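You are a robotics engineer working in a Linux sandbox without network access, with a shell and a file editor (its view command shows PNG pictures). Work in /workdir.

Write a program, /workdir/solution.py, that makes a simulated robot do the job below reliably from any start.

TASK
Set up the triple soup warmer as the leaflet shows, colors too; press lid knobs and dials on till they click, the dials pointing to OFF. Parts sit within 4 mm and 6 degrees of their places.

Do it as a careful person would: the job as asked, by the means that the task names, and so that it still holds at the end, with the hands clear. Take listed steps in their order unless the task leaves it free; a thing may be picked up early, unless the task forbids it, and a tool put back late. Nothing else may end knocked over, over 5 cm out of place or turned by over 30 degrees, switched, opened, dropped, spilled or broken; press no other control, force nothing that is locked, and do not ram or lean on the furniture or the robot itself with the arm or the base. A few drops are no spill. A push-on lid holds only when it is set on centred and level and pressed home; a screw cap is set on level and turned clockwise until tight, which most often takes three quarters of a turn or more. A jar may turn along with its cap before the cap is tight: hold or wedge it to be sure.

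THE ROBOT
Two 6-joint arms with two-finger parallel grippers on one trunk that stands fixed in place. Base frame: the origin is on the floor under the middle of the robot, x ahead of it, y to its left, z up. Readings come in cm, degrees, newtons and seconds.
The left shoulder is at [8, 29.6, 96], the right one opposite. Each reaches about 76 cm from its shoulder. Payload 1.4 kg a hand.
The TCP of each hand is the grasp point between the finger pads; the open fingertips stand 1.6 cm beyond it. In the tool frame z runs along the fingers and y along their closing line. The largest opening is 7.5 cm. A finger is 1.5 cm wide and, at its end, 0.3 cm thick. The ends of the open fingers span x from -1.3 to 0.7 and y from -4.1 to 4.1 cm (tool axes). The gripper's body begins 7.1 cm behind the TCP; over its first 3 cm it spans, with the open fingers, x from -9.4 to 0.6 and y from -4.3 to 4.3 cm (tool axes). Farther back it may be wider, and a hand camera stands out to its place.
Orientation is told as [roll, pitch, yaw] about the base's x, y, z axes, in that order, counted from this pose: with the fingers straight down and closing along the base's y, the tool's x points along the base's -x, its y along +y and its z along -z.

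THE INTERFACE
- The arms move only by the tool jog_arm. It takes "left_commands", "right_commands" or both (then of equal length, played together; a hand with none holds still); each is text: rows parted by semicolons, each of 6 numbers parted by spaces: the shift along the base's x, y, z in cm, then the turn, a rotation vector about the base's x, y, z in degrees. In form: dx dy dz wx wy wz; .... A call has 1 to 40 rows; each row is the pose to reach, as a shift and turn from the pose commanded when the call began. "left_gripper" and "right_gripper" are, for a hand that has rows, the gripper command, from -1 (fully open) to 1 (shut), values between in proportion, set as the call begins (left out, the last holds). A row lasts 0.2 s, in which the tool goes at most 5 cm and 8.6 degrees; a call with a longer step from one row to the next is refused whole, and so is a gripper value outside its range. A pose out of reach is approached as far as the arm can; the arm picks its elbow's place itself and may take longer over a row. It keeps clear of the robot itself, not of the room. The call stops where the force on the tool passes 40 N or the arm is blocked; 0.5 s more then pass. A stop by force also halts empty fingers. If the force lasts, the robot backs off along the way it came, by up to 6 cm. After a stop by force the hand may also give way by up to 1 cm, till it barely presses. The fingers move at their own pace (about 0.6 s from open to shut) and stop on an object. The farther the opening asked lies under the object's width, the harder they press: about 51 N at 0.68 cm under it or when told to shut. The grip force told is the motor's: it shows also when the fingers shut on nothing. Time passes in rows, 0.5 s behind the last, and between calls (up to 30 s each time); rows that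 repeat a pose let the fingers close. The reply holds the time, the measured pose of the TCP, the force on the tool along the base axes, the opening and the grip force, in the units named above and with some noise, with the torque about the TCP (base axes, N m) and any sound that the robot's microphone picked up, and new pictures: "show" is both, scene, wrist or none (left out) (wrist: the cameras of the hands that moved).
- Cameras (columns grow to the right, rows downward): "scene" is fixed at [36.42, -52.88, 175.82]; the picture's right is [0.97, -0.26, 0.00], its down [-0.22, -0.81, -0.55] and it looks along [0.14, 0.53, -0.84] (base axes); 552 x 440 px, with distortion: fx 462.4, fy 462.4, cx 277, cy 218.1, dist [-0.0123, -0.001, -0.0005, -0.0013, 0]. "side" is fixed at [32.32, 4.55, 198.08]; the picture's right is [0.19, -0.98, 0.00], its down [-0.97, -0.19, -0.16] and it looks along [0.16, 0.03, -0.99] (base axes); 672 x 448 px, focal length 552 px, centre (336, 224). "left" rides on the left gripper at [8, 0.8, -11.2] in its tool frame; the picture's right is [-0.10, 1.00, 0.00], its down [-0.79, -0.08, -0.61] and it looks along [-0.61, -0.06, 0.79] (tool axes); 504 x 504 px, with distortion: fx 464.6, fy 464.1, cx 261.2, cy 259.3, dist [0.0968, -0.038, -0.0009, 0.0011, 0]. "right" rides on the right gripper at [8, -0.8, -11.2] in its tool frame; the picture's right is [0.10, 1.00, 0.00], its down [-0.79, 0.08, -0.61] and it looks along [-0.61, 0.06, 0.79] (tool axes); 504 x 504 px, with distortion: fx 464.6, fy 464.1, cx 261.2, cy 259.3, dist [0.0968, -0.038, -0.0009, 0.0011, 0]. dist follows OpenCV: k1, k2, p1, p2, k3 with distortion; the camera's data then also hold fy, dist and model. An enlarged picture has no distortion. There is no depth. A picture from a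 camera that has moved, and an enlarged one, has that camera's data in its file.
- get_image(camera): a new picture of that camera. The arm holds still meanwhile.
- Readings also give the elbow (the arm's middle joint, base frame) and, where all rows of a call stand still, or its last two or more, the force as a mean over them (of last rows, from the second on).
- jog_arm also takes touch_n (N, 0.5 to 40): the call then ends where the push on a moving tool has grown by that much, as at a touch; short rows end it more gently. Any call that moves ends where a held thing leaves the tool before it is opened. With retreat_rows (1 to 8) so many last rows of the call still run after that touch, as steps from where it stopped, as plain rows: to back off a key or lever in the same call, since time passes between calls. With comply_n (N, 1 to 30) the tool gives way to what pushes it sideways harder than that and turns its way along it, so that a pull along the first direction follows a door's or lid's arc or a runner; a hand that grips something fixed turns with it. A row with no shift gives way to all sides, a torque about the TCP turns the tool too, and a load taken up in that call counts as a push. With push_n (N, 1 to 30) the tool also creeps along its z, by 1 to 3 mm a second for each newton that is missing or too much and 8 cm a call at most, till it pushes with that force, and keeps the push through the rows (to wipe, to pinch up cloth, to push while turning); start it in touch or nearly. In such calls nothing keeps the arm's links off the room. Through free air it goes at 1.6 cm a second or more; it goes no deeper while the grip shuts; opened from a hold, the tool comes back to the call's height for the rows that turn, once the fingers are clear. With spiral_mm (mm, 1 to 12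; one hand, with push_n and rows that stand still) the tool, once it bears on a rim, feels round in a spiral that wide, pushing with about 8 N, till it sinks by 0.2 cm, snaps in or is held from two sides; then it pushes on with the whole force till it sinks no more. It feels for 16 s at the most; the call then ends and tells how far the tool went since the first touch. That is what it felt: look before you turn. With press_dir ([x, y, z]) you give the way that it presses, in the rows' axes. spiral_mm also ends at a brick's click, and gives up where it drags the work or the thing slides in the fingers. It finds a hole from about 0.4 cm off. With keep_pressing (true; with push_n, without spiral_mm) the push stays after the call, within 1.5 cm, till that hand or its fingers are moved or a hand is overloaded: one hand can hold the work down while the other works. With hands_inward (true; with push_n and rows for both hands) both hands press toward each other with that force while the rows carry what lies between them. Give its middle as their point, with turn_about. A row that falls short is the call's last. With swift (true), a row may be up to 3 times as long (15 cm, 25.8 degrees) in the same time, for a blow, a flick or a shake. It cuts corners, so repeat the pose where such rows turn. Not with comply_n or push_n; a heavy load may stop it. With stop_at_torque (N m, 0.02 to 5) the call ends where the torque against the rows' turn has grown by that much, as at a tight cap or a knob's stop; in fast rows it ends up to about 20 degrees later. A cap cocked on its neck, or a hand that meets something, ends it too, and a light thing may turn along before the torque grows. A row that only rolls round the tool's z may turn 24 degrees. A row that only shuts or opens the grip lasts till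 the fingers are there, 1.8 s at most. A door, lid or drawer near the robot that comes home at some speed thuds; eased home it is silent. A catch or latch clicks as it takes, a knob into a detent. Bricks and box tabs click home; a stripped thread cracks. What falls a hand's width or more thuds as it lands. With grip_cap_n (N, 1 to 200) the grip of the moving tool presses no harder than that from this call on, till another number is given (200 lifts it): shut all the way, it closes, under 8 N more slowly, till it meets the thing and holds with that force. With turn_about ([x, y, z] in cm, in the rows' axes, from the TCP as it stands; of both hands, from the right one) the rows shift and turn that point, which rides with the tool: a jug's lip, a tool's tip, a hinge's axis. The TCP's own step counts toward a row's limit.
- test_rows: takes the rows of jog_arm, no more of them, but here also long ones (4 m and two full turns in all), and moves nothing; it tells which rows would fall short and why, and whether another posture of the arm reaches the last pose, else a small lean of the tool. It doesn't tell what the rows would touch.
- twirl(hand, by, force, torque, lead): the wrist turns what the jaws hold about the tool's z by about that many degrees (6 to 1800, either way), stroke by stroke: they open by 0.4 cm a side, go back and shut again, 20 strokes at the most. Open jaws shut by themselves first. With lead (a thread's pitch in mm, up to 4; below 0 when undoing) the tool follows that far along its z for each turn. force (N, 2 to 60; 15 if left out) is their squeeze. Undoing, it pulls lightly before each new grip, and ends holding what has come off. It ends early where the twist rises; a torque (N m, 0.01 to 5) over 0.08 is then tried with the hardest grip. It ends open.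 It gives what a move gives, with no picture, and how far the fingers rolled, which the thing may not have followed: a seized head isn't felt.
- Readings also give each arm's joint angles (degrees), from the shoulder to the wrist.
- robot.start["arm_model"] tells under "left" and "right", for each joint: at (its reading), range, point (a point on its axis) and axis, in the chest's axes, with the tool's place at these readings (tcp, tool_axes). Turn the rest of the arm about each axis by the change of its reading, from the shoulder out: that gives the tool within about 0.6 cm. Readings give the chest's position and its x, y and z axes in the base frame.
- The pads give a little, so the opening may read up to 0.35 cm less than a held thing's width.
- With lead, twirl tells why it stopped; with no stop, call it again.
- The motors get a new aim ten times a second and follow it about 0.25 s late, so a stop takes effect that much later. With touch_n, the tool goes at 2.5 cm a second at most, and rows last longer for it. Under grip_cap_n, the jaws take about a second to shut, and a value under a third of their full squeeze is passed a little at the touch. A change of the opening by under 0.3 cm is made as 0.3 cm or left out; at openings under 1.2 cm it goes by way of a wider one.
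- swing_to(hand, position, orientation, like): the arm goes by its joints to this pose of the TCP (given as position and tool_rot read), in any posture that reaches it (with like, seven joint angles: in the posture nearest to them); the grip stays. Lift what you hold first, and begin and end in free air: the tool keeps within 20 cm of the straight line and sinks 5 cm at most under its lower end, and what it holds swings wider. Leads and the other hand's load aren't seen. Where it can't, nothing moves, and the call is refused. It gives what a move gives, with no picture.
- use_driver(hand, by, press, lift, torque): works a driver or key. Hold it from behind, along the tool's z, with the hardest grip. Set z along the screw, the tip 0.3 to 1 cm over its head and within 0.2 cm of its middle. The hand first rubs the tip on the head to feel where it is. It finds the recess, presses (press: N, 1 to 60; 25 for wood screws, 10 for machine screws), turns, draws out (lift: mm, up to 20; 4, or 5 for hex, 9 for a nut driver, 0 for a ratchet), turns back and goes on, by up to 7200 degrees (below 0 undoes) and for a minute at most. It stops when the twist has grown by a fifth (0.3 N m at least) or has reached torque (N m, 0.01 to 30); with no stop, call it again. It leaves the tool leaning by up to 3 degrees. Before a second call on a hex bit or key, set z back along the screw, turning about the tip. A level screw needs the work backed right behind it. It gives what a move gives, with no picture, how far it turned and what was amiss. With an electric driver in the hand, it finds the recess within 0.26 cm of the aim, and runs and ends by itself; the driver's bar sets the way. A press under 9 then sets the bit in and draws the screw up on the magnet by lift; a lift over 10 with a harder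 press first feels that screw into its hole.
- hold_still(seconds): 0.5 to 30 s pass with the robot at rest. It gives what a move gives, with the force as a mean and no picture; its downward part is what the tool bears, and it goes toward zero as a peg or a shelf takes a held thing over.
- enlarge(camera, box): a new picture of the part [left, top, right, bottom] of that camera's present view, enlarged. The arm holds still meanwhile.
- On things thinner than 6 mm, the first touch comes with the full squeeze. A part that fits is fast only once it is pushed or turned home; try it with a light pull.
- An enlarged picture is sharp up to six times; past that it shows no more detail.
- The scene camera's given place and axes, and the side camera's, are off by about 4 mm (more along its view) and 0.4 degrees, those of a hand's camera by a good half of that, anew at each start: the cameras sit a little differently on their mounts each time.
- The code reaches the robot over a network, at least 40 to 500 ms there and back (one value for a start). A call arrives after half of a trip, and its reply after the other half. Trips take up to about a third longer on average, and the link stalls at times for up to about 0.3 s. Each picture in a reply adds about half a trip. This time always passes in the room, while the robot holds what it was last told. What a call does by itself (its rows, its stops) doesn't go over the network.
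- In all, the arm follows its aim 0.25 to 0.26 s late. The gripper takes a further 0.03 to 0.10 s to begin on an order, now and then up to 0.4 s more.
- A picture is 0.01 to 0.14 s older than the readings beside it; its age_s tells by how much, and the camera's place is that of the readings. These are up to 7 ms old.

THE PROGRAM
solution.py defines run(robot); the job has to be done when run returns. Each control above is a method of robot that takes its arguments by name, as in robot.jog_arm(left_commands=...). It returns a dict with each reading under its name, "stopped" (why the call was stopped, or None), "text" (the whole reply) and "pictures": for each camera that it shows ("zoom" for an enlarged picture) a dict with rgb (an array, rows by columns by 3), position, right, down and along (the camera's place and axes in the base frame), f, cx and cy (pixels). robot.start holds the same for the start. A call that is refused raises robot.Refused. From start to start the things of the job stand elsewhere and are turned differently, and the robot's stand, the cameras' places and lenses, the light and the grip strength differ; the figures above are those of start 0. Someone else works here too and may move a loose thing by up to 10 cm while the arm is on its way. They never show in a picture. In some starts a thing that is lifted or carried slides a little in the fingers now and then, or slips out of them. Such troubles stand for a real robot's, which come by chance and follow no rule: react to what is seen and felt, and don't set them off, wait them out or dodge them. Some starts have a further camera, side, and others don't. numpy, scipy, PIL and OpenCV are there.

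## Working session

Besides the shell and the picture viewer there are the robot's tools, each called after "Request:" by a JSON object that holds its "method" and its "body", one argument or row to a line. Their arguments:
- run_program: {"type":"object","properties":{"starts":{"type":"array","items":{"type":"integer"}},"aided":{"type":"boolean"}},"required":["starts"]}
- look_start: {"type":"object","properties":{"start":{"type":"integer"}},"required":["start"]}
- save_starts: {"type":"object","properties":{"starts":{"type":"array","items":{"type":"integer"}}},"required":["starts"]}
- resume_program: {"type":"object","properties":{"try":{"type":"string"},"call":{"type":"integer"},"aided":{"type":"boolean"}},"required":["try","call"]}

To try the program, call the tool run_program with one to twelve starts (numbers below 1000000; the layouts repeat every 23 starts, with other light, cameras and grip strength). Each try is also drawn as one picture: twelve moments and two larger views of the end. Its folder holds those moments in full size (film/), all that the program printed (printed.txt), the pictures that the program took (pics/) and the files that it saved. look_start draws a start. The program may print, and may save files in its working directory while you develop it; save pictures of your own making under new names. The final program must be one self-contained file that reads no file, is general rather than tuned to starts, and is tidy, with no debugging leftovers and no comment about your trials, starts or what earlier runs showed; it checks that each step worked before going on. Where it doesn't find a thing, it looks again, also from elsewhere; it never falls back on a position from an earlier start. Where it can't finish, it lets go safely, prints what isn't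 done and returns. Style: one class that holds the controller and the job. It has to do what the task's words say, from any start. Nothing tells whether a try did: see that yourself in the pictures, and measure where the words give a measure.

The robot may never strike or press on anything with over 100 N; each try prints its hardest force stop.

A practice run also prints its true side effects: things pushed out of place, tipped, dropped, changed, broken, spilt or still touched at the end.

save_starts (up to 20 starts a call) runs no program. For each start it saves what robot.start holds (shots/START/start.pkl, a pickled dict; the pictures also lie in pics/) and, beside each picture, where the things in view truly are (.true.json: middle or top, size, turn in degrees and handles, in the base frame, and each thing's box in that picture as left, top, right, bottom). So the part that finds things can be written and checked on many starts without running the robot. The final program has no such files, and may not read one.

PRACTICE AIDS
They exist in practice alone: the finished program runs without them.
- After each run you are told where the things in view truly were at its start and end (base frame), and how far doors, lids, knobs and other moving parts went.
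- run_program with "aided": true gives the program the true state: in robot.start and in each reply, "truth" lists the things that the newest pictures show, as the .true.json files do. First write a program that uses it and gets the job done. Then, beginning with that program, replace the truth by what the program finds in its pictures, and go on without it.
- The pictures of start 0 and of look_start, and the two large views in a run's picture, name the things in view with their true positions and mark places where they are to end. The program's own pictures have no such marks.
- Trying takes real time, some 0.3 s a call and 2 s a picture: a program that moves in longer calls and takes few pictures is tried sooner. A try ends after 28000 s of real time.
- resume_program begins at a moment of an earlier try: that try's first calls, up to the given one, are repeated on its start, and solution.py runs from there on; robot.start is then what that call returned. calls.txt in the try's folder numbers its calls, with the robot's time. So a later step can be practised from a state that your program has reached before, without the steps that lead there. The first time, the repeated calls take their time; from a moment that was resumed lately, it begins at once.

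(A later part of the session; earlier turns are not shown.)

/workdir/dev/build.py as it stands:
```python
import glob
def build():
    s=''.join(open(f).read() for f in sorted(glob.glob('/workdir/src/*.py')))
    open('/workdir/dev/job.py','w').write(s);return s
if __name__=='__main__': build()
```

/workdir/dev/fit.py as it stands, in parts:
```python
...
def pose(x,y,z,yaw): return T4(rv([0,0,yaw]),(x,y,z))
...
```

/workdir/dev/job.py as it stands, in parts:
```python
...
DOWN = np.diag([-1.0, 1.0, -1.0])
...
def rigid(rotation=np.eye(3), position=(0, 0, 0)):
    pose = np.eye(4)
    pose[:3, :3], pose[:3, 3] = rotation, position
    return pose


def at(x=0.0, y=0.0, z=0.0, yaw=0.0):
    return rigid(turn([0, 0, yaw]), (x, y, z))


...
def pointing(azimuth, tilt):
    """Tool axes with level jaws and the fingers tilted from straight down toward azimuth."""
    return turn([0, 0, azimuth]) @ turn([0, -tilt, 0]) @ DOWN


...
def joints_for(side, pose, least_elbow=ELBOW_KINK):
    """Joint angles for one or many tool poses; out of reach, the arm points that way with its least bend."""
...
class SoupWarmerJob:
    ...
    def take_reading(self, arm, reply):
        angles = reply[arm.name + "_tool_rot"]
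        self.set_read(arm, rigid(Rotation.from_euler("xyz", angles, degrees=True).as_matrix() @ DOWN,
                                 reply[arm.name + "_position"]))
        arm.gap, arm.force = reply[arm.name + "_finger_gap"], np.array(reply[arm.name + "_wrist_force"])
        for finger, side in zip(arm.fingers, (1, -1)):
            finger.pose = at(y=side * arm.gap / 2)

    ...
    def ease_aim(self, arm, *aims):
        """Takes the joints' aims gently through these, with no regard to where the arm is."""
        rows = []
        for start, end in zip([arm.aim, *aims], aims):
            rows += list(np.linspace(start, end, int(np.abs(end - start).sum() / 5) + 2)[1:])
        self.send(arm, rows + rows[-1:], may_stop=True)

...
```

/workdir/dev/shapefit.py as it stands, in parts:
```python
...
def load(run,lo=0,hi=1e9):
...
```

```bash
cd /workdir && cat src/d_estimate.py; cat dev/devrun.py; cat dev/mk.sh dev/rep.sh
```

```text
# ---------------------------------------------------------------- the controller and the job

class SoupWarmerJob:
    def __init__(self, robot):
        self.robot = robot
        self.random = np.random.default_rng(0)
        self.frames, self.things, self.cov = [], [], np.zeros((0, 0))
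        self.boards, self.seats, self.snaps = {}, [], 0
        pictures = robot.start["pictures"]
        self.fixed = [self.add_camera(name, None, camera_pose(pictures[name]), pictures[name], 0.5, 0.4)
                      for name in ("scene", "side") if name in pictures]
        self.arms = [self.add_arm("left", 1), self.add_arm("right", -1)]

    # ------------------------------------------------------------ frames and their filter

    def add_frame(self, name, parent, pose, sigma, **more):
        size = len(self.cov)
        self.cov = np.pad(self.cov, (0, 6))
        frame = Record(name=name, parent=parent, pose=pose, slots=slice(size, size + 6),
                       basis=np.eye(6), learnt=np.zeros(6), **more)
        self.frames.append(frame)
        self.loosen(frame, sigma)
        return frame

    def add_camera(self, name, parent, pose, picture, shift, swing):
        return self.add_frame(name, parent, pose, [shift] * 3 + [swing] * 3, lens=lens_of(picture))

    def add_arm(self, name, side):
        start, arm = self.robot.start, Record(name=name, side=side, slack=np.zeros(6), load=None, finger_fits=0)
        arm.base = self.add_frame(name + " base", None, at(8, 30 * side, 96), [0.4] * 3 + [0.2, 0.5, 0.2])
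        arm.flange = self.add_frame(name + " joints", arm.base, np.eye(4), [0.5, 1.0, 1.0, 2.0, 1.5, 3.5])
        arm.bend = self.add_frame(name + " bend", arm.flange, np.eye(4), [0.25] * 3 + [0.5] * 3)
        arm.hand = self.add_frame(name + " hand", arm.bend, np.eye(4), SWAY)
        arm.fingers = [self.add_frame("finger", arm.hand, np.eye(4), np.zeros(6), kind="finger", shape=shape_)
                       for shape_ in FINGERS]
        self.take_reading(arm, start)
        arm.aim, arm.sag = arm.q, np.zeros(6)
        arm.mount = inverse(arm.read) @ camera_pose(start["pictures"][name])
        arm.camera = self.add_camera(name, arm.hand, arm.mount, start["pictures"][name], 0.2, 0.25)
        arm.body = shape([np.zeros((0, 10))], camera_bodies(arm.mount), step=0.9)
        arm.cloud = np.vstack([arm.body.cloud] + [skin(body, 2.2) for body in HAND_BODIES])
        return arm

    def take_reading(self, arm, reply):
        angles = reply[arm.name + "_tool_rot"]
        self.set_read(arm, rigid(Rotation.from_euler("xyz", angles, degrees=True).as_matrix() @ DOWN,
                                 reply[arm.name + "_position"]))
        arm.gap, arm.force = reply[arm.name + "_finger_gap"], np.array(reply[arm.name + "_wrist_force"])
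        for finger, side in zip(arm.fingers, (1, -1)):
            finger.pose = at(y=side * arm.gap / 2)

    def set_read(self, arm, pose):
        """Takes in where the motors say the tool is; what was learnt about its sway fades with the way gone."""
        q = joints_for(arm.side, pose)
        way = q - getattr(arm, "q", q)
        arm.q, arm.read, arm.slack = q, pose, np.clip(arm.slack - way, -BACKLASH, BACKLASH)
        true = q + arm.slack + arm.flange.learnt
        arm.flange.pose = at(-8, -30 * arm.side, -96) @ forward(arm.side, true)
        arm.flange.basis = np.kron(np.eye(2), arm.flange.pose[:3, :3].T) @ joint_twists(arm.side, true)
        kept = np.exp(-np.linalg.norm(way) / SWAY_RANGE)
        arm.hand.pose = screw(kept * between(np.eye(4), arm.hand.pose))
        self.remap(arm.hand, kept * np.eye(6))
        self.loosen(arm.hand, SWAY * np.sqrt(1 - kept ** 2))

    def world(self, frame):
        return np.eye(4) if frame is None else self.world(frame.parent) @ frame.pose

    def relative(self, frame, origin):
        return inverse(self.world(origin)) @ self.world(frame)

    def drift(self, frame):
        """Maps the filter's errors to a frame's twist, in world axes about the world's origin."""
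        if frame is None:
            return np.zeros((6, len(self.cov)))
        matrix = self.drift(frame.parent)
        matrix[:, frame.slots] += in_world(self.world(frame)) @ frame.basis
        return matrix

    def drift_from(self, frame, origin):
        """The same for its twist against another frame, in its own axes."""
        return np.linalg.solve(in_world(self.world(frame)), self.drift(frame) - self.drift(origin))

    def doubt(self, frame, origin):
        matrix = self.drift_from(frame, origin)
        return np.sqrt(np.abs(np.diag(matrix @ self.cov @ matrix.T)))

    def loosen(self, frame, sigma):
        self.cov[frame.slots, frame.slots] += np.diag(np.square(sigma)) if np.ndim(sigma) == 1 else sigma

    def remap(self, frame, matrix):
        self.cov[frame.slots] = matrix @ self.cov[frame.slots]
        self.cov[:, frame.slots] = self.cov[:, frame.slots] @ matrix.T

    def reset(self, frame, parent, pose, sigma):
        frame.parent, frame.pose = parent, pose
        self.remap(frame, np.zeros((6, 6)))
        self.loosen(frame, sigma)

    def hang(self, frame, parent):
        """Lets a frame ride on another one from now on."""
        change = np.eye(len(self.cov))
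        change[frame.slots] = self.drift_from(frame, parent)
        self.cov = change @ self.cov @ change.T
        frame.pose, frame.parent = self.relative(frame, parent), parent

    def correct(self, matrix, cov, information, twist):
        """The filter's update, from a fitted twist whose prior covariance was cov."""
        cross = self.cov @ matrix.T
        change = cross @ np.linalg.solve(cov, twist)
        self.cov -= cross @ information @ np.linalg.solve(np.eye(len(cov)) + cov @ information, cross.T)
        self.cov = (self.cov + self.cov.T) / 2
        for frame in self.frames:
            step = screw(frame.basis @ change[frame.slots])
            frame.pose, frame.learnt = frame.pose @ step, frame.learnt + change[frame.slots]
            if hasattr(frame, "kind") and np.trace(step) < 3.999:
                self.remap(frame, np.kron(np.eye(2), step[:3, :3].T))

    def observe(self, matrix, values, sigma):
        """The filter's update from measured values of some of its errors."""
        cov = matrix @ self.cov @ matrix.T + 1e-8 * np.eye(len(matrix))
        noise = np.diag(np.square(sigma))
        self.correct(matrix, cov, np.linalg.inv(noise), cov @ np.linalg.solve(cov + noise, values))

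    def rest_on(self, part, pose):
        """Tells the filter that a part stands level at the height of this pose on its parent."""
        error = between(np.eye(4), inverse(part.pose) @ at(*part.pose[:2, 3], pose[2, 3], heading(part.pose)))
        self.observe(self.drift_from(part, part.parent)[2:5], error[2:5], [0.04, 0.4, 0.4])

    # ------------------------------------------------------------ seeing

    def arm_solids(self, arm, links=True):
        pose = self.world(arm.hand)
        solids = placed(HAND_SOLIDS, pose)
        for finger in arm.fingers:
            solids += placed(finger.shape.solids, pose @ finger.pose)
        if links:
            points = joint_points(arm.side, arm.q)
            solids += [solid(beam(a, b, 4.2)) for a, b in zip(points, points[1:])] + placed(arm.body.solids, pose)
        return solids

    def present(self):
        return [thing for thing in self.things if not thing.lost]

    def solids_of(self, things):
        return [s for thing in things for s in placed(thing.shape.solids, self.world(thing))]

    def blockers(self, camera):
        solids = [s for arm in self.arms for s in self.arm_solids(arm, camera is not arm.camera)]
        return solids + self.solids_of(self.present())

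    def visible_edges(self, view, thing, spacing=3.5):
        """Points and tangents of the edges that a thing should show, in the camera's frame."""
        eye, pose, edges = self.world(view.camera), self.world(thing), thing.shape.edges
        points, normals, facing = outline(edges, carry(inverse(pose), eye[:3, 3]))
        seen = inverse(eye) @ pose
        local = carry(seen, points)
        density = facing * SAMPLE_STEP * view.lens.focal[0] / np.maximum(local[:, 2], 2) / spacing
        keep = np.flatnonzero((edges[:, 9] < density) & framed(view.lens, local))
        keep = keep[~hidden(view.blockers, carry(pose, points[keep]), eye[:3, 3])]
        keep = keep[::len(keep) // 500 + 1]
        tangents = unit(edges[keep, 3:6] - edges[keep, 7:8] * normals[keep])
        return local[keep], tangents @ seen[:3, :3].T

    def fit(self, view, things, slack=FIT_SLACK, jump=None, needed=0.4):
        """Fits things to a picture as one rigid group; with jump, the first may have moved by that covariance."""
        shown = [self.visible_edges(view, thing) for thing in things]
        points, tangents = (np.vstack(part) for part in zip(*shown))
        if len(points) < 20:
            return None
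        pivot = points.mean(0)
        to_pivot = np.linalg.inv(in_world(self.world(view.camera) @ at(*pivot)))
        drift = sum(len(s[0]) * self.drift(thing) for s, thing in zip(shown, things) if len(s[0])) / len(points)
        matrix = to_pivot @ (drift - self.drift(view.camera))
        cov = matrix @ self.cov @ matrix.T + np.diag(np.square(slack))
        if jump is not None:
            cov += matrix[:, things[0].slots] @ jump @ matrix[:, things[0].slots].T
        points, tangents = points[::len(points) // 600 + 1], tangents[::len(points) // 600 + 1]
        fit = max((settle(view, points, tangents, pivot, cov, twist)
                   for twist in likely_twists(view, points, tangents, pivot, cov, self.random)), key=lambda f: f.score)
        fit.matrix, fit.cov, fit.good = matrix, cov, fit.quality > needed + 3 / fit.count
        return fit

    def accept(self, fit):
        if fit and fit.good:
            self.correct(fit.matrix, fit.cov, fit.information, fit.twist)
        return fit

    def track(self, view, thing, jump):
        """Fits one thing where it should be, or where it has slipped or been pushed to if that fits clearly better."""
        fit = self.fit(view, [thing])
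        holder = next((arm for arm in self.arms if arm.load is thing), None)
        if fit and fit.quality < 0.9 and (holder is None or view.camera is holder.camera):
            moved = self.fit(view, [thing], jump=jump)
            if moved and moved.good and moved.score > fit.score + 0.07:
                self.loosen(thing, jump)
                self.accept(moved)
                view.blockers = self.blockers(view.camera)
                return self.accept(self.fit(view, [thing], GROUP_SLACK))
        return self.accept(fit)

    def jump_of(self, thing):
        """The covariance of a sudden move: a slide between the pads, or a push over the table."""
        if any(arm.load is thing for arm in self.arms):
            pad = lever(thing.pose[:3, 3] - PAD)
            root = np.kron(np.eye(2), thing.pose[:3, :3].T) @ pad @ np.diag([0.35, 0.06, 0.35, 1.5, 6, 1.5])
            return root @ root.T
        return np.diag(np.square([0.5, 0.5, 0.05, 0.5, 0.5, 4] if thing.kind in HANDLING
                                 else [0.3, 0.3, 0.01, 0.02, 0.02, 0.7]))

    def take_view(self, camera, around=None, size=11):
        """A new picture; a fixed camera's is enlarged around a point."""
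        if around is None:
            picture = self.robot.get_image(camera=camera.name)["pictures"][camera.name]
        else:
            point, lens = carry(inverse(self.world(camera)), around), camera.lens
            half = lens.size * np.clip(size * lens.focal[0] / point[2] / lens.size[1], 1 / 12, 0.5)
            centre = np.clip(project(lens, point), half, lens.size - half)
            box = [int(v) for v in np.r_[centre - half, centre + half]]
            picture = self.robot.enlarge(camera=camera.name, box=box)["pictures"]["zoom"]
        for arm in self.arms:
            if camera is arm.camera:
                self.set_read(arm, camera_pose(picture) @ inverse(arm.mount))
        view = digest(picture)
        view.camera, view.blockers = camera, self.blockers(camera)
        return view

    def study(self, view, focus=()):
        """Corrects the filter from a picture. Returns how well each thing in focus fits, None where it isn't in view."""
        for arm in self.arms:
            if view.camera is arm.camera and arm.finger_fits < 4 and arm.gap > 4 and arm.load is None:
                fit = self.accept(self.fit(view, arm.fingers, [0.08] * 3 + [0.1] * 3, needed=0.5))
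                arm.finger_fits += bool(fit and fit.good)
                view.blockers = self.blockers(view.camera)
        counts = [(len(self.visible_edges(view, t)[0]), t) for t in self.present()
                  if not any(arm.load is t for arm in self.arms)]
        still = [t for count, t in sorted(counts, key=lambda pair: -pair[0]) if count >= 20]
        if still and self.doubt(view.camera, still[0])[3:].max() > 0.3:
            self.accept(self.fit(view, still, GROUP_SLACK, needed=0.25))
            view.blockers = self.blockers(view.camera)
        others = [t for t in still if not any(t is f for f in focus)]
        for thing in others[:6] + [t for t in others[6:] if t.sightings < 2]:
            self.note(view, thing, self.accept(self.fit(view, [thing])))
        return [self.note(view, thing, self.track(view, thing, self.jump_of(thing))) for thing in focus]

    def note(self, view, thing, fit):
        """Counts a sighting and reads the thing's colour or pointer."""
        if fit and fit.good:
            thing.sightings += 1
            if thing.kind in COLOURED:
                colours = self.colours_at(view, thing, COLOURED[thing.kind])
                if np.isfinite(colours[:, 0]).sum() > 8:
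                    red, green = np.nanmedian(colours, axis=0)[:2]
                    thing.tints.append((red - green) / (red + green + 10))
            if thing.kind == "dial":
                self.read_pointer(view, thing)
        return fit and fit.good

    def colours_at(self, view, thing, points):
        eye, points = self.world(view.camera), carry(self.world(thing), points)
        local = carry(inverse(eye), points)
        colours = sample(view.image, project(view.lens, local)[None])[0]
        colours[hidden(view.blockers, points, eye[:3, 3]) | ~framed(view.lens, local)] = np.nan
        return colours

    def read_pointer(self, view, dial):
        """Measures the dial's turn from its red stripe, which lies along its -x."""
        eye = self.relative(view.camera, dial)[:3, 3] - 1.8 * UP
        scale = view.lens.focal[0] * eye[2] / (eye @ eye)
        angles = np.arange(-180, 180, 2.0)
        rays = -np.c_[np.cos(np.radians(angles)), np.sin(np.radians(angles)), 0 * angles]
        colours = self.colours_at(view, dial, np.vstack([r * rays + 1.82 * UP for r in (0.7, 0.85, 1.0, 1.15)]))
        redness = ((colours[:, 0] - colours[:, 1]) / (colours[:, 0] + colours[:, 1] + 20)).reshape(4, -1).mean(0)
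        if scale < 5 or np.isfinite(redness).mean() < 0.5:
            return
        redness -= np.nanmedian(redness)
        peak = np.nanargmax(redness)
        around = redness[(peak + np.arange(-10, 11)) % len(angles)]
        if redness[peak] > 0.06 and np.isfinite(around).all():
            weights = np.maximum(around - 0.4 * redness[peak], 0)
            angle = wrap(angles[peak] + 2 * weights @ np.arange(-10, 11) / weights.sum())
            if abs(angle) > 5 + 3 * self.doubt(dial, view.camera)[5]:
                self.loosen(dial, [0, 0, 0, 0, 0, abs(angle)])
            self.observe(self.drift_from(dial, view.camera)[5:], [angle], [0.7 + 20 / scale])
            dial.pointer_seen = True

    def look(self, arm, focus, far=0, enough=None):
        """Looks with a hand's camera, then with up to so many others, until enough() or they lose sight of the focus.

        Returns for each picture whether the last thing in focus was where it is now believed to be.
        """
        results = [self.study(self.take_view(arm.camera), focus)[-1]] if arm else []
        others = self.fixed + [other.camera for other in self.arms if other is not arm] if far else []
        sights = [len(self.visible_edges(Record(camera=c, lens=c.lens, blockers=self.blockers(c)), focus[-1], 0.5)[0])
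                  for c in others]
        for i in np.argsort(sights)[::-1][:far]:
            if sights[i] > 25 and not (enough and any(results) and enough()):
                around = carry(self.world(focus[-1]), 2 * UP)
                results.append(self.study(self.take_view(others[i], around), focus)[-1])
        return results

    def measure(self, arm, part, against, accuracy):
        """Looks until a part's place against another frame is known that well. Returns whether it was seen."""
        focus = [against, part] if hasattr(against, "kind") else [part]
        return any(self.look(arm, focus, 3, lambda: self.doubt(part, against)[:2].max() < accuracy))
"""Dev wrapper: logs, overlays, checkpoints."""
import sys,os,pickle,time,json,traceback,glob
sys.path.insert(0,'/workdir/dev')
import job
import cv2;cv2.setNumThreads(1)
from dbg import *
class Rob:
    def __init__(s,r,n=0): s.r=r;s.start=r.start;s.n=n;s.Refused=r.Refused;s.t=r.start.get('t',0);s.real=0
    def __getattr__(s,k):
        def f(**kw):
            t0=time.time();s.n+=1;rep=getattr(s.r,k)(**kw);s.real+=time.time()-t0;s.t=rep.get('t',s.t);s.last=rep
            for l in rep['text'].split('\n'):
                if not l.startswith(('left','right','t:','chest','stops so')) and k=='jog_arm' and l.strip(): print('    TEXT',s.n,l[:200])
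            return rep
        return f
def ps(T): return '[%.2f %.2f %.2f | %.1f %.1f %.1f]'%(*T[:3,3],*turn_vector(T[:3,:3]))
class Dev(SoupWarmerJob):
    stop=None;keep=False
    def __init__(s,robot): os.makedirs('o',exist_ok=True);s.moves=[];s.cur=None;super().__init__(Rob(robot))
    def log(s,*a): print('%d t%.0f'%(s.robot.n,s.robot.t),*a,flush=True)
    def take_view(s,camera,around=None,size=11):
        s.flush();v=super().take_view(camera,around,size);v.pic=s.robot.last['pictures'][camera.name if around is None else 'zoom'];v.rgb=v.pic['rgb'];v.n=s.robot.n;v.notes=[];s.cur=v;return v
    def flush(s):
        v=s.cur;s.cur=None
        if v is None: return
        v.blockers=s.blockers(v.camera);a=[a for a in s.arms if a.camera is v.camera]
        cv2.imwrite('o/%03d.jpg'%v.n,overlay(s,v,s.present()+(a[0].fingers if a else []),1.5),[1,88])
        if 'warmer' in s.boards:
            W=s.boards['warmer'];arm=a[0] if a else next((x for x in s.arms if x.load),s.arms[0])
            pickle.dump(dict(n=v.n,cam=v.camera.name,pic={k:x for k,x in v.pic.items() if k!='rgb'},eye=s.relative(v.camera,W),hand=s.relative(arm.hand,W),gap=arm.gap,q=1,held=arm.load and arm.load.kind,
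                things=[(t.name,t.kind,s.relative(t,W)) for t in s.present()]),open('o/%03d.pkl'%v.n,'wb'))
    def note(s,view,thing,fit):
        if fit: view.notes.append('%s%.0f'%(thing.kind[:2],fit.quality*100)+('' if fit.good else '!'))
        return super().note(view,thing,fit)
    def study(s,view,focus=()):
        r=super().study(view,focus);x=''
        if focus:
            f=focus[-1];o=focus[0] if len(focus)>1 else f.parent
            x='| %s %s sd%s'%(f.name,ps(s.relative(f,o)),s.doubt(f,o)[:3].round(2))+(' inhand '+ps(f.pose) if any(a.load is f for a in s.arms) else '')
        s.log('  see',view.camera.name,' '.join(view.notes),x);return r
    def send(s,arm,aims,*a,**o):
        s.flush();q0,a0=arm.q,arm.aim
        try: return super().send(arm,aims,*a,**o)
        finally: s.moves.append(dict(n=s.robot.n,side=arm.side,q0=q0,a0=a0,aims=np.array(aims),q=arm.q,sag=s.holding_lead(arm,arm.q),load=arm.load and arm.load.kind,F=arm.force,who=sys._getframe(2).f_code.co_name))
    def steer(s,arm,pose,point,tol,tries=4):
        n=s.robot.n;e=lambda:between(s.world(arm.hand)@at(*point),pose@at(*point));e0=e();r=super().steer(arm,pose,point,tol,tries);s.log('  steer',s.robot.n-n,e0,'->',e());return r
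    def push(s,arm,pose,forces):
        r=super().push(arm,pose,forces);s.log('  push',np.array(forces[0]),len(forces),'F',arm.force,'off',s.offset(arm,pose) if arm.load else between(pose,s.world(arm.hand)));return r
    def lower(s,arm,pose):
        s.log('  lower from',s.offset(arm,pose));r=super().lower(arm,pose);s.log('  lower',r,'off',between(pose@arm.load.pose,s.world(arm.load)),'F',arm.force);return r
    def set_grip(s,arm,gap): super().set_grip(arm,gap);s.log('  grip',gap,'->',arm.gap)
    def pick(s,part,m):
        G=steadied(s.world(part))@m.grasp;P=levelled(s.world(m.target[0])@m.target[1])@m.grasp
        az=lambda T:np.degrees(np.arctan2(-T[0,1],T[1,1]))
        s.log('PICK',part.name,ps(s.world(part)),m.arm.name,'cost %.1f tilt %.0f az %.0f->%.0f drop %.1f'%(m.cost,np.degrees(np.arccos(-G[2,2])),az(G),az(P),m.drop),'to',P[:3,3],'final' if m.final else 'RELAY')
        return super().pick(part,m)
    def locate(s,part,views,centre):
        r=super().locate(part,views,centre);s.log('LOCATE',part.name,r,centre,len(views),ps(s.world(part)));return r
    def attempt(s,*a):
        r=super().attempt(*a)
        if not r: s.log('MISHAP in',a[0].__name__)
        return r
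    def sits_in(s,part,seat):
        r=super().sits_in(part,seat);s.log('SEATED' if r else 'NOT SEATED',part.name,ps(inverse(seat.pose)@s.relative(part,seat.parent)));return r
    def find_board(s,view,group,beside):
        super().find_board(view,group,beside);s.log('board',group[0].name,not group[0].lost,ps(group[0].pose),' '.join(view.notes));view.notes=[]
    def advance(s,parts,seats):
        s.flush();r=s.robot;s.robot=None;pickle.dump((r.n,s.__dict__),open('ck_%d.pkl'%r.n,'wb'));s.robot=r
        s.log('CHECKPOINT',parts[0].kind,'real %.0f cpu %.0f'%(r.real,time.process_time()),time.strftime('%H:%M:%S'))
        if Dev.stop==parts[0].kind: raise SystemError('stop')
        return super().advance(parts,seats)
def main(robot,resume=None,stop=None):
    Dev.stop=stop;out=sys.stdout;sys.stdout=open('log.txt','w')
    if resume:
        n,d=pickle.load(open(glob.glob('/workdir/runs/'+resume)[0],'rb'));J=Dev.__new__(Dev);J.__dict__.update(d);J.robot=Rob(robot,n);os.makedirs('o',exist_ok=True);J.survey=lambda:None
        J.survey=None;del J.survey;Dev.survey=lambda s:None
        for t in J.things: t.shape=SHAPES[t.kind]
        for s in J.seats: s.pose=at(*LEAFLET[s.kind][COLOURS.index(s.colour)]);s.place=(s.parent,s.pose,HANDLING[s.kind].entry)
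    else: J=Dev(robot);Dev.survey=SoupWarmerJob.survey
    try: J.run()
    except Exception: traceback.print_exc(file=sys.stdout)
    J.flush();pickle.dump(J.moves,open('moves.pkl','wb'))
    J.log('END real %.0f cpu %.0f'%(J.robot.real,time.process_time()),'joint offsets',[a.flange.learnt for a in J.arms])
    if 'warmer' in J.boards:
        W=J.boards['warmer'];print('warmer',ps(W.pose))
        for s in J.seats:
            if s.part: e=J.relative(s.part,W);n=np.array(LEAFLET[s.kind][COLOURS.index(s.colour)][:2])+(0,s.bay*(s.kind in STACKED_ON));print('FINAL',s.kind,s.colour,'%.2f'%np.linalg.norm(e[:2,3]-n),e[:2,3]-n,'z %.2f lean %.1f yaw %.1f'%(e[2,3],lean(e),heading(e)))
    sys.stdout.flush();sys.stdout=out;print([l.strip()[:80] for l in open('log.txt') if l[:3] in('The','Not','Tra','the','I c','no ')][-6:])
#!/bin/bash
# usage: mk.sh "resume='009*/ck_20.pkl',stop='marker'"
cd /workdir && python3 dev/build.py && cat > solution.py <<F
import sys
sys.path.insert(0,'/workdir/dev')
import devrun
def run(robot): devrun.main(robot,$1)
F
python3 -c "import sys;sys.path.insert(0,'dev');import devrun"
#!/bin/bash
# summary of a batch
for d in /workdir/runs/$1*; do echo "== $(basename $d) $(grep 'END real' $d/log.txt | cut -d' ' -f1-7) misses: $(awk '/PICK/{k=$4; if($5!~/^\[/)k=$5} /lower False/{printf "%s ",k}' $d/log.txt) worst: $(grep FINAL $d/log.txt | sort -k4 -n | tail -1 | cut -d' ' -f2-4)"
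grep -v "  see \|steer\| t[0-9]* SEATED \|PICK\|CHECKP\|lower\|push\|grip [0-9]\|heard: snap\|TEXT.*blocked\|board\|FINAL\|END real\|^warmer\|is set up" $d/log.txt | cut -c1-150 | head -${2:-14}; done
```

```bash
cd /workdir && cat src/c_helpers.py
```

```text
# ---------------------------------------------------------------- the arms

SHOULDER, LINKS, ELBOW_KINK = np.array([2.0, 96.0]), np.array([26.4, 25.23, 7.4]), 13.76
WRIST = np.array([-4.4, 0.0, -16.63])
JOINT_RANGE = np.array([[-120, -30, 32, -86, 30, -116], [120, 116, 166, 86, 150, 116]])
FRICTION = np.array([0.22, 0.95, 0.48, 0.35, 0.5, 0.42])
STIFFNESS = np.array([80.0, 80.0, 80.0, 10.0, 10.0, 10.0])
PAD, FINGERTIP = np.array([-0.15, 0.0, 0.75]), np.array([0.65, 0.0, 1.6])
BACKLASH = np.array([0.1, 0.03, 0.0, 0.0, 0.12, 0.05])
SWAY, SWAY_RANGE = np.array([0.13, 0.13, 0.13, 0.3, 0.4, 0.25]), 40.0


def joint_points(side, q):
    """Shoulder, elbow and the two wrist points of the left (+1) or right (-1) arm."""
    angles = np.radians(np.cumsum(q[1:4]) - [0, ELBOW_KINK, 0])
    plane = SHOULDER + np.cumsum(np.r_[[[0, 0]], LINKS[:, None] * np.c_[np.sin(angles), np.cos(angles)]], axis=0)
    yaw = np.radians(-side * q[0])
    return np.c_[6 + plane[:, 0] * np.cos(yaw), 30 * side + plane[:, 0] * np.sin(yaw), plane[:, 1]]


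def forward(side, q):
    wrist = Rotation.from_euler("YXZ", [q[1:4].sum() - 180, side * (q[4] - 90), side * q[5]], degrees=True)
    rotation = turn([0, 0, -side * q[0]]) @ wrist.as_matrix() @ DOWN
    return rigid(rotation, joint_points(side, q)[3] - rotation @ WRIST)


def joints_for(side, pose, least_elbow=ELBOW_KINK):
    """Joint angles for one or many tool poses; out of reach, the arm points that way with its least bend."""
    x, y, z = (pose[..., :3, :3] @ WRIST + pose[..., :3, 3] - (6, 30 * side, 0)).T
    yaw = np.degrees(np.arctan2(y, x))
    hand = turn(np.multiply.outer(-yaw, UP)) @ pose[..., :3, :3] @ DOWN
    pitch, sway, roll = Rotation.from_matrix(hand).as_euler("YXZ", degrees=True).T
    out = np.hypot(x, y) - SHOULDER[0] + LINKS[2] * np.sin(np.radians(pitch))
    up = z - SHOULDER[1] + LINKS[2] * np.cos(np.radians(pitch))
    upper, lower = LINKS[:2]
    bend = np.arccos(np.clip((out ** 2 + up ** 2 - upper ** 2 - lower ** 2) / (2 * upper * lower), -1, 1))
    bend = np.maximum(bend, np.radians(least_elbow - ELBOW_KINK))
    shoulder = np.degrees(np.arctan2(out, up) - np.arctan2(lower * np.sin(bend), upper + lower * np.cos(bend)))
    elbow = np.degrees(bend) + ELBOW_KINK
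    return np.stack([-side * yaw, shoulder, elbow, pitch + 180 - shoulder - elbow, 90 + side * sway, side * roll], -1)


def joint_room(q):
    """How many degrees the joints keep from their limits."""
    return np.minimum(q - JOINT_RANGE[0], JOINT_RANGE[1] - q).min(-1)


def joint_twists(side, q):
    """Columns: the tool's twist for one degree of each joint."""
    pose = forward(side, q)
    return np.array([between(pose, forward(side, q + step)) * 100 for step in np.eye(6) / 100]).T


def lead_for(side, q, force):
    """How far the joints' aims must lie beyond their angles for the tool to push with this force."""
    return np.degrees(np.degrees(joint_twists(side, q)[:3]).T @ force / 100 / STIFFNESS)


def grasps_for(rule):
    """Tool poses in a part's frame, by grip, tilt and azimuth, and how awkward each is."""
    tilts, azimuths = np.arange(2.0, 75, 2), (0, 180) if rule.flat else range(0, 360, 8)
    poses = np.zeros((len(rule.grips), len(tilts), len(azimuths), 4, 4))
    for i, (ahead, beside, skew) in enumerate(rule.grips):
        spins = np.array([at(yaw=azimuth + skew) for azimuth in azimuths])
        for j, tilt in enumerate(tilts):
            axes = pointing(0, tilt)
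            poses[i, j] = spins @ rigid(axes, (ahead - axes[0] @ PAD, beside, rule.tips - axes[2] @ FINGERTIP))
    return poses, ((tilts[:, None] - 20) / 30) ** 2 + np.abs(rule.grips)[:, 2, None, None] / 25


def stances(kind):
    """The poses in which a part can come to lie on level ground, with its middle over the origin."""
    rule, cloud = HANDLING[kind], SHAPES[kind].cloud
    for tip in (0, *rule.falls):
        for yaw in range(0, 360, 12) if tip % 180 or rule.flat else (0,):
            axes = turn([0, 0, yaw]) @ turn([0, tip, 0])
            points = cloud @ axes.T
            yield rigid(axes, -np.r_[points.mean(0)[:2], points[:, 2].min()])


def straight_line(start, end):
    twist = between(start, end)
    count = int(max(np.linalg.norm(twist[:3]), np.linalg.norm(twist[3:]) / 3)) + 1
    return np.array([screw(twist * (i + 1) / count, start[:3, 3]) @ start for i in range(count)])


# ---------------------------------------------------------------- pictures

DIRECTIONS, FAINT = 12, 0.25
FIT_SLACK, GROUP_SLACK, SEARCH_SLACK = ([shift] * 3 + [swing] * 3 for shift, swing in ((0.02, 0.06), (0.2, 0.5), (0.35, 6)))


def camera_pose(picture):
    axes = np.array([picture["right"], picture["down"], picture["along"]], float).T
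    return rigid(Rotation.from_matrix(axes).as_matrix(), picture["position"])


def lens_of(picture):
    return Record(focal=np.array([picture["f"], picture.get("fy", picture["f"])]),
                  centre=np.array([picture["cx"], picture["cy"]]) - 0.5,
                  dist=picture.get("dist", np.zeros(5)), size=np.array(picture["rgb"].shape[1::-1]))


def project(lens, points):
    """Pixels of points given in the camera's frame."""
    depth = np.maximum(points[..., 2], 0.5)
    x, y = points[..., 0] / depth, points[..., 1] / depth
    k1, k2, p1, p2, k3 = lens.dist
    r = np.minimum(x * x + y * y, 1.2)
    gain = 1 + r * (k1 + r * (k2 + r * k3))
    return np.stack([x * gain + 2 * p1 * x * y + p2 * (r + 2 * x * x),
                     y * gain + p1 * (r + 2 * y * y) + 2 * p2 * x * y], -1) * lens.focal + lens.centre


def framed(lens, points, margin=4):
    pixels = project(lens, points)
    return (points[:, 2] > 2) & (pixels > margin).all(1) & (pixels < lens.size - margin).all(1)


def sample(image, pixels):
    pixels = pixels.astype(np.float32)
    return cv2.remap(image, pixels[..., 0], pixels[..., 1], cv2.INTER_LINEAR, borderMode=cv2.BORDER_REPLICATE)


def digest(picture):
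    """A picture with its gradients, ready for matching."""
    image = cv2.GaussianBlur(picture["rgb"].astype(np.float32), (0, 0), 0.8)
    return Record(lens=lens_of(picture), image=image, maps={},
                  dx=cv2.Sobel(image, cv2.CV_32F, 1, 0) / 8, dy=cv2.Sobel(image, cv2.CV_32F, 0, 1) / 8,
                  gain=(cv2.GaussianBlur(image, (0, 0), 1.2) + 8) ** -0.5)


def edge_maps(view, blur):
    """For each direction, how much nearer than usual each pixel lies to such an edge."""
    if not view.maps:
        dx, dy = (cv2.GaussianBlur(d, (0, 0), 0.7) * view.gain for d in (view.dx, view.dy))
        xx, xy, yy = (dx * dx).sum(2), (dx * dy).sum(2), (dy * dy).sum(2)
        angle, strength = np.arctan2(2 * xy, xx - yy) / 2, np.sqrt(np.hypot(2 * xy, xx - yy))
        parts = [(200 * strength * f(angle)).astype(np.int16) for f in (np.cos, np.sin)]
        ridges = (cv2.Canny(*parts, 200 * FAINT, 300 * FAINT, L2gradient=True) > 0) * strength / (strength + 3 * FAINT)
        view.maps[0] = [ridges * (np.abs(wrap(np.degrees(angle) - 180 * k / DIRECTIONS, 180)) < 17)
                        for k in range(DIRECTIONS)]
    if blur not in view.maps:
        disc = cv2.getStructuringElement(cv2.MORPH_ELLIPSE, (2 * blur + 1,) * 2)
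        near = [cv2.GaussianBlur(cv2.dilate(m, disc), (0, 0), 0.7 * blur) for m in view.maps[0]]
        view.maps[blur] = np.pad([m - 0.7 * cv2.blur(m, (12 * blur + 9,) * 2) for m in near], ((0, 0), (1, 1), (1, 1)))
    return view.maps[blur]


def without_edges(view, pixels):
    """A copy of a view in which the edges at these pixels don't count."""
    edge_maps(view, 1)
    mask = np.ones(view.image.shape[:2], np.uint8)
    mask[tuple(np.rint(pixels[:, ::-1]).astype(int).T)] = 0
    mask = cv2.erode(mask, np.ones((5, 5)))
    return Record(lens=view.lens, maps={0: [ridges * mask for ridges in view.maps[0]]})


def edge_score(view, poses, points, tangents, blur):
    """How well the edge samples fit the picture at each of many poses in the camera's frame."""
    maps, scores = edge_maps(view, blur), []
    ends = np.vstack([points, points + 0.05 * tangents]).astype(np.float32)
    for batch in np.array_split(poses.astype(np.float32), len(poses) // 1000 + 1):
        pixels, ahead = np.split(project(view.lens, ends @ batch[:, :3, :3].transpose(0, 2, 1) + batch[:, None, :3, 3]), 2, 1)
        along = ahead - pixels
        direction = np.rint(np.arctan2(along[..., 0], -along[..., 1]) * DIRECTIONS / np.pi).astype(int) % DIRECTIONS
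        cell = np.clip(np.rint(pixels) + 1, 0, view.lens.size + 1).astype(int)
        scores.append(maps[direction, cell[..., 1], cell[..., 0]].mean(1))
    return np.concatenate(scores)


def edge_motion(lens, points, tangents, pivot):
    """Pixels and normals of edge samples, and their motion along the normals for a twist about the pivot."""
    pixels = project(lens, points)
    along = unit(project(lens, points + 0.01 * tangents) - pixels)
    normals = np.c_[-along[:, 1], along[:, 0]]
    shifts = np.stack([((project(lens, points + step) - pixels) * normals).sum(1) * 100 for step in np.eye(3) / 100], 1)
    return pixels, normals, np.c_[shifts, np.radians(np.cross(points - pivot, shifts))]


def edges_across(view, pixels, normals, reach):
    """Offsets and weights of the picture's edges along each normal."""
    steps = np.arange(-reach - 1, reach + 1.01)
    along = normals[:, ::-1] * (1, -1)
    grid = pixels[:, None] + steps[:, None] * normals[:, None]
    dx, dy = (sum(sample(d, grid + k * along[:, None]) for k in (-1.5, 0, 1.5)) / 3 for d in (view.dx, view.dy))
    nx, ny = normals[:, 0, None, None], normals[:, 1, None, None]
    across, gain = dx * nx + dy * ny, sample(view.gain, grid)
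    strength = np.linalg.norm(across * gain, axis=2) - 1.2 * np.linalg.norm((dx * ny - dy * nx) * gain, axis=2)
    slope = np.linalg.norm(across, axis=2)
    a, b, c = slope[:, :-2], slope[:, 1:-1], slope[:, 2:]
    strength = np.maximum(strength[:, 1:-1] - 0.6 * FAINT, 0) * ((b > a) & (b >= c))
    return steps[1:-1] + np.clip(0.5 * (a - c) / np.minimum(a - 2 * b + c, -1e-6), -1, 1), strength / (strength + 2 * FAINT)


def likely_twists(view, points, tangents, pivot, cov, random):
    """The few best twists of an edge model within its uncertainty, by a coarse-to-fine search."""
    few = slice(None, None, len(points) // 130 + 1)
    points, tangents = points[few], tangents[few]
    root = np.linalg.cholesky(cov)
    motion = edge_motion(view.lens, points, tangents, pivot)[2] @ root
    power, modes = np.linalg.eigh(motion.T @ motion / len(points))
    root, reach = root @ modes, np.sqrt(np.abs(power)) + 1e-6
    if reach.max() < 1:
        return [np.zeros(6)]
    cells = {blur: np.prod(np.maximum(1, 3 * reach / blur)) for blur in (1, 2, 4)}
    blur = min([b for b in cells if cells[b] < 1500], default=4)
    draws = random.normal(size=(int(np.clip(2 * cells[blur], 300, 40000)), 6)) * 1.4 * (reach > blur / 3)
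    for blur in [b for b in (4, 2, 1) if b <= blur] + [1]:
        twists = draws @ root.T
        poses = np.zeros((len(draws), 3, 4))
        poses[:, :, :3], poses[:, :, 3] = turn(twists[:, 3:]), pivot + twists[:, :3]
        score = edge_score(view, poses, points - pivot, tangents, blur) - (draws ** 2).sum(1) / 200
        best = []
        for i in np.argsort(-score)[:400]:
            if len(best) < 24 and (not best or np.linalg.norm((draws[best] - draws[i]) * reach, axis=1).min() > 1.3 * blur):
                best.append(i)
        leaders = [twists[i] for i in best[:4] if score[i] > score[best[0]] - 0.05]
        kept = draws[best + best[:4] * 3]
        draws = np.vstack([kept] + [kept + random.normal(size=kept.shape) * np.minimum(0.7, 0.6 * blur / reach)
                                    for _ in range(20)])
    return leaders


def settle(view, points, tangents, pivot, cov, twist):
    """Fits an edge model to the nearest edges: its twist, the information gained and the share that fits."""
    prior = np.linalg.inv(cov)
    for widths in ((1.8, 1.5, 1.2), (1.2, 1.0, 0.8), (0.8, 0.8)):
        pose = screw(twist, pivot)
        moved = carry(pose, points)
        pixels, normals, motion = edge_motion(view.lens, moved, tangents @ pose[:3, :3].T, pivot + twist[:3])
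        offsets, weights = edges_across(view, pixels, normals, 5)
        scatter = 0.5 ** 2 + (0.025 * view.lens.focal[0] / moved[:, 2]) ** 2
        step = np.zeros(6)
        for width in widths:
            misses = offsets - (motion @ step)[:, None]
            belief = weights * np.exp(-misses ** 2 / (2 * width ** 2 * np.maximum(1, scatter[:, None])))
            belief /= 0.15 + belief.sum(1, keepdims=True)
            share = 1 / (scatter * (4 + belief.sum() / 25))
            information = motion.T @ (motion * (belief.sum(1) * share)[:, None])
            step = np.linalg.solve(information + prior, motion.T @ ((belief * offsets).sum(1) * share) - prior @ twist)
        twist = twist + step
    found, tolerance = np.minimum(3 * weights, 1), np.maximum(1, np.sqrt(scatter))[:, None]
    hits = (found * (np.abs(misses) < tolerance)).max(1).mean()
    chance = min(0.5, (found * (np.abs(misses) > 2) * tolerance / 3.5).sum(1).mean())
    return Record(twist=twist, information=information, count=len(points), quality=(hits - chance) / (1 - chance),
                  score=belief.sum(1).mean() - twist @ prior @ twist / 150)
```

```bash
cd /workdir && cat dev/t_mv.py; cat dev/t_blk.py; cat dev/ed.py; python3 - <<'E'
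import pickle,glob,numpy as np
np.set_printoptions(precision=2,suppress=True,linewidth=200)
for d in sorted(glob.glob('runs/023*'))[:12]:
    M=pickle.load(open(d+'/moves.pkl','rb'))
    first=next(m['n'] for m in M if m['who'] in('push',))
    for side in (1,-1):
        ms=[m for m in M if m['side']==side and m['n']<first and not m['load']]
        print(d[-8:],side,len(ms),ms[-1]['sag'] if ms else None)
E
```

```text
import sys,glob,pickle;sys.path.insert(0,'/workdir/dev')
from job import *
np.set_printoptions(precision=1,suppress=True,linewidth=220,formatter={'float':lambda v:'%6.1f'%v})
for m in pickle.load(open(glob.glob('runs/%s/moves.pkl'%sys.argv[1])[0],'rb')):
    if int(sys.argv[2])<=m['n']<=int(sys.argv[3]):
        a=m['aims'][-1];e=between(forward(m['side'],m['q']),forward(m['side'],a))
        print('%3d %2d %-9s'%(m['n'],m['side'],m['who'][:9]),'q',m['q'],'aim-q',a-m['q'],'cart',e,'F',m['F'])
import sys,glob,pickle,re;sys.path.insert(0,'/workdir/dev')
from job import *
np.set_printoptions(precision=1,suppress=True,linewidth=220,formatter={'float':lambda v:'%5.1f'%v})
rows=[]
for d in sorted(glob.glob('runs/02[23]*')):
    txt=open(d+('/log.txt' if '023' in d else '/printed.txt')).read()
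    blk={int(a):int(b) for a,b in re.findall(r'TEXT (\d+) stopped in row (\d+) .*blocked',txt)};snap={int(a) for a in re.findall(r'TEXT (\d+) heard: snap',txt)}
    T={int(l.split()[0]):float(l.split()[1]) for l in open(d+'/calls.txt')}
    for m in pickle.load(open(d+'/moves.pkl','rb')):
        n=m['n']
        if n in blk or (m['who']=='push' and np.abs(m['aims'][-1]-m['q']).max()>6):
            k=min(blk.get(n,99),len(m['aims']))-1;a=m['aims'][k];e=between(forward(m['side'],m['q']),forward(m['side'],a))
            rows.append((n in blk,np.linalg.norm(e[:3]),'%s %3d %-6s %-6s row %2d/%2d dt %.1f %s lead %s cart %.1f %.1f q %s'%(d[-7:],n,m['who'][:6],m['load'],k+1,len(m['aims']),T[n]-T[n-1],'S' if n in snap else ' ',a-m['q'],np.linalg.norm(e[:3]),np.linalg.norm(e[3:]),m['q'][1:4])))
for b in (True,False):
    r=sorted([x for x in rows if x[0]==b],key=lambda x:x[1]);print('BLOCKED' if b else 'free',len(r))
    for x in (r[:10]+r[10::9] if b else r[::9]+r[-4:]): print(x[2])
def sub(f,a,b):
    f='/workdir/'+f;s=open(f).read(); assert s.count(a)==1,(f,a,s.count(a)); open(f,'w').write(s.replace(a,b))
def cut(f,a,b,new):
    """replace from start marker a up to (not including) marker b (None: end)"""
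    f='/workdir/'+f;s=open(f).read(); assert s.count(a)==1,(f,a,s.count(a));i=s.index(a);j=len(s) if b is None else s.index(b,i+1);open(f,'w').write(s[:i]+new+s[j:])
A,K,H,D,M,F=('src/'+n for n in('a_geometry.py','b_kit.py','c_helpers.py','d_estimate.py','e_motion.py','f_job.py'))
_start10 1 10 [-0.06 -0.02  0.   -0.09 -0.14 -0.13]
_start10 -1 3 [-0.06  0.18 -0.15  0.09  0.02  0.01]
_start11 1 8 [ 0.   -0.06 -0.   -0.15 -0.04 -0.01]
_start11 -1 3 [ 0.06  0.13 -0.14  0.09  0.07  0.02]
_start12 1 7 [-0.    0.02 -0.13 -0.07 -0.09 -0.03]
_start12 -1 3 [-0.01 -0.03  0.06 -0.02  0.02 -0.01]
_start13 1 7 [-0.03  0.05 -0.05 -0.09 -0.1  -0.13]
_start13 -1 3 [ 0.03  0.07 -0.07  0.02  0.05  0.04]
_start16 1 8 [ 0.    0.1  -0.23  0.06  0.05 -0.08]
_start16 -1 3 [ 0.02 -0.02  0.01 -0.01  0.01  0.04]
_start17 1 9 [ 0.02  0.11 -0.25 -0.28 -0.05 -0.01]
_start17 -1 3 [-0.01 -0.   -0.04  0.06  0.04  0.05]
_start18 1 10 [-0.02 -0.02  0.1  -0.18 -0.07 -0.02]
_start18 -1 3 [-0.04  0.16 -0.23  0.17  0.02  0.02]
_start19 1 8 [-0.02  0.08 -0.19  0.03 -0.11 -0.12]
_start19 -1 3 [ 0.03  0.06 -0.02  0.01  0.05  0.02]
_start20 1 9 [ 0.05 -0.   -0.01 -0.19  0.07  0.09]
_start20 -1 3 [ 0.02  0.12 -0.14  0.08  0.02  0.02]
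_start21 1 7 [ 0.02 -0.11  0.13 -0.31  0.07 -0.03]
_start21 -1 3 [-0.05 -0.01  0.15 -0.11 -0.03 -0.08]
_start22 1 7 [-0.01  0.01 -0.05 -0.17 -0.09 -0.05]
_start22 -1 3 [-0.07  0.08 -0.05  0.01 -0.04 -0.09]
3_start4 1 9 [-0.01  0.14 -0.3   0.13 -0.1  -0.01]
3_start4 -1 3 [-0.05  0.12 -0.14  0.06 -0.02 -0.01]
```

```bash
cd /workdir && cat > solution.py <<'E'
import sys
sys.path.insert(0,'/workdir/dev')
from job import *
np.set_printoptions(precision=2,suppress=True,linewidth=200)
def run(robot):
    J=SoupWarmerJob(robot);arm=J.arms[0]
    def dither():
        q0=arm.aim.copy();got=[]
        for s in (1,-1):
            d=s*np.array([3,3,3,3,3,3.])
            J.ease_aim(arm,q0+d,q0);got.append(arm.q-q0)
        print('dither',got,'mean',np.mean(got,0))
    def swing(pose,like):
        ang=Rotation.from_matrix(pose[:3,:3]@DOWN).as_euler('xyz',degrees=True)
        try:
            r=robot.swing_to(hand='left',position=[float(v) for v in pose[:3,3]],orientation=[float(v) for v in ang],like=like)
        except robot.Refused as e:
            print('refused',e);return
        print(r['text']);J.take_reading(arm,r);arm.aim=joints_for(1,pose);print('after swing q-aim',arm.q-arm.aim);return r
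    J.ease_aim(arm,joints_for(1,rigid(pointing(10,20),(45,38,98))))
    dither()
    r=robot.hold_still(seconds=0.5);print(r.keys(),r['t'],r['left_joint angles'],arm.q)
    swing(at(z=0.7)@arm.read,r['left_joint angles'])
    dither()
    r=robot.hold_still(seconds=0.5);print(r['t'])
    swing(at(z=-0.7)@arm.read,r['left_joint angles'])
    dither()
    J.ease_aim(arm,np.array([-25,60,40,10,90,0.]))
    dither()
    r=robot.hold_still(seconds=0.5);print(r['t'],r['left_joint angles'])
    swing(arm.read,r['left_joint angles'])
    dither()
E
python3 dev/build.py
```

```text
(no output)
```

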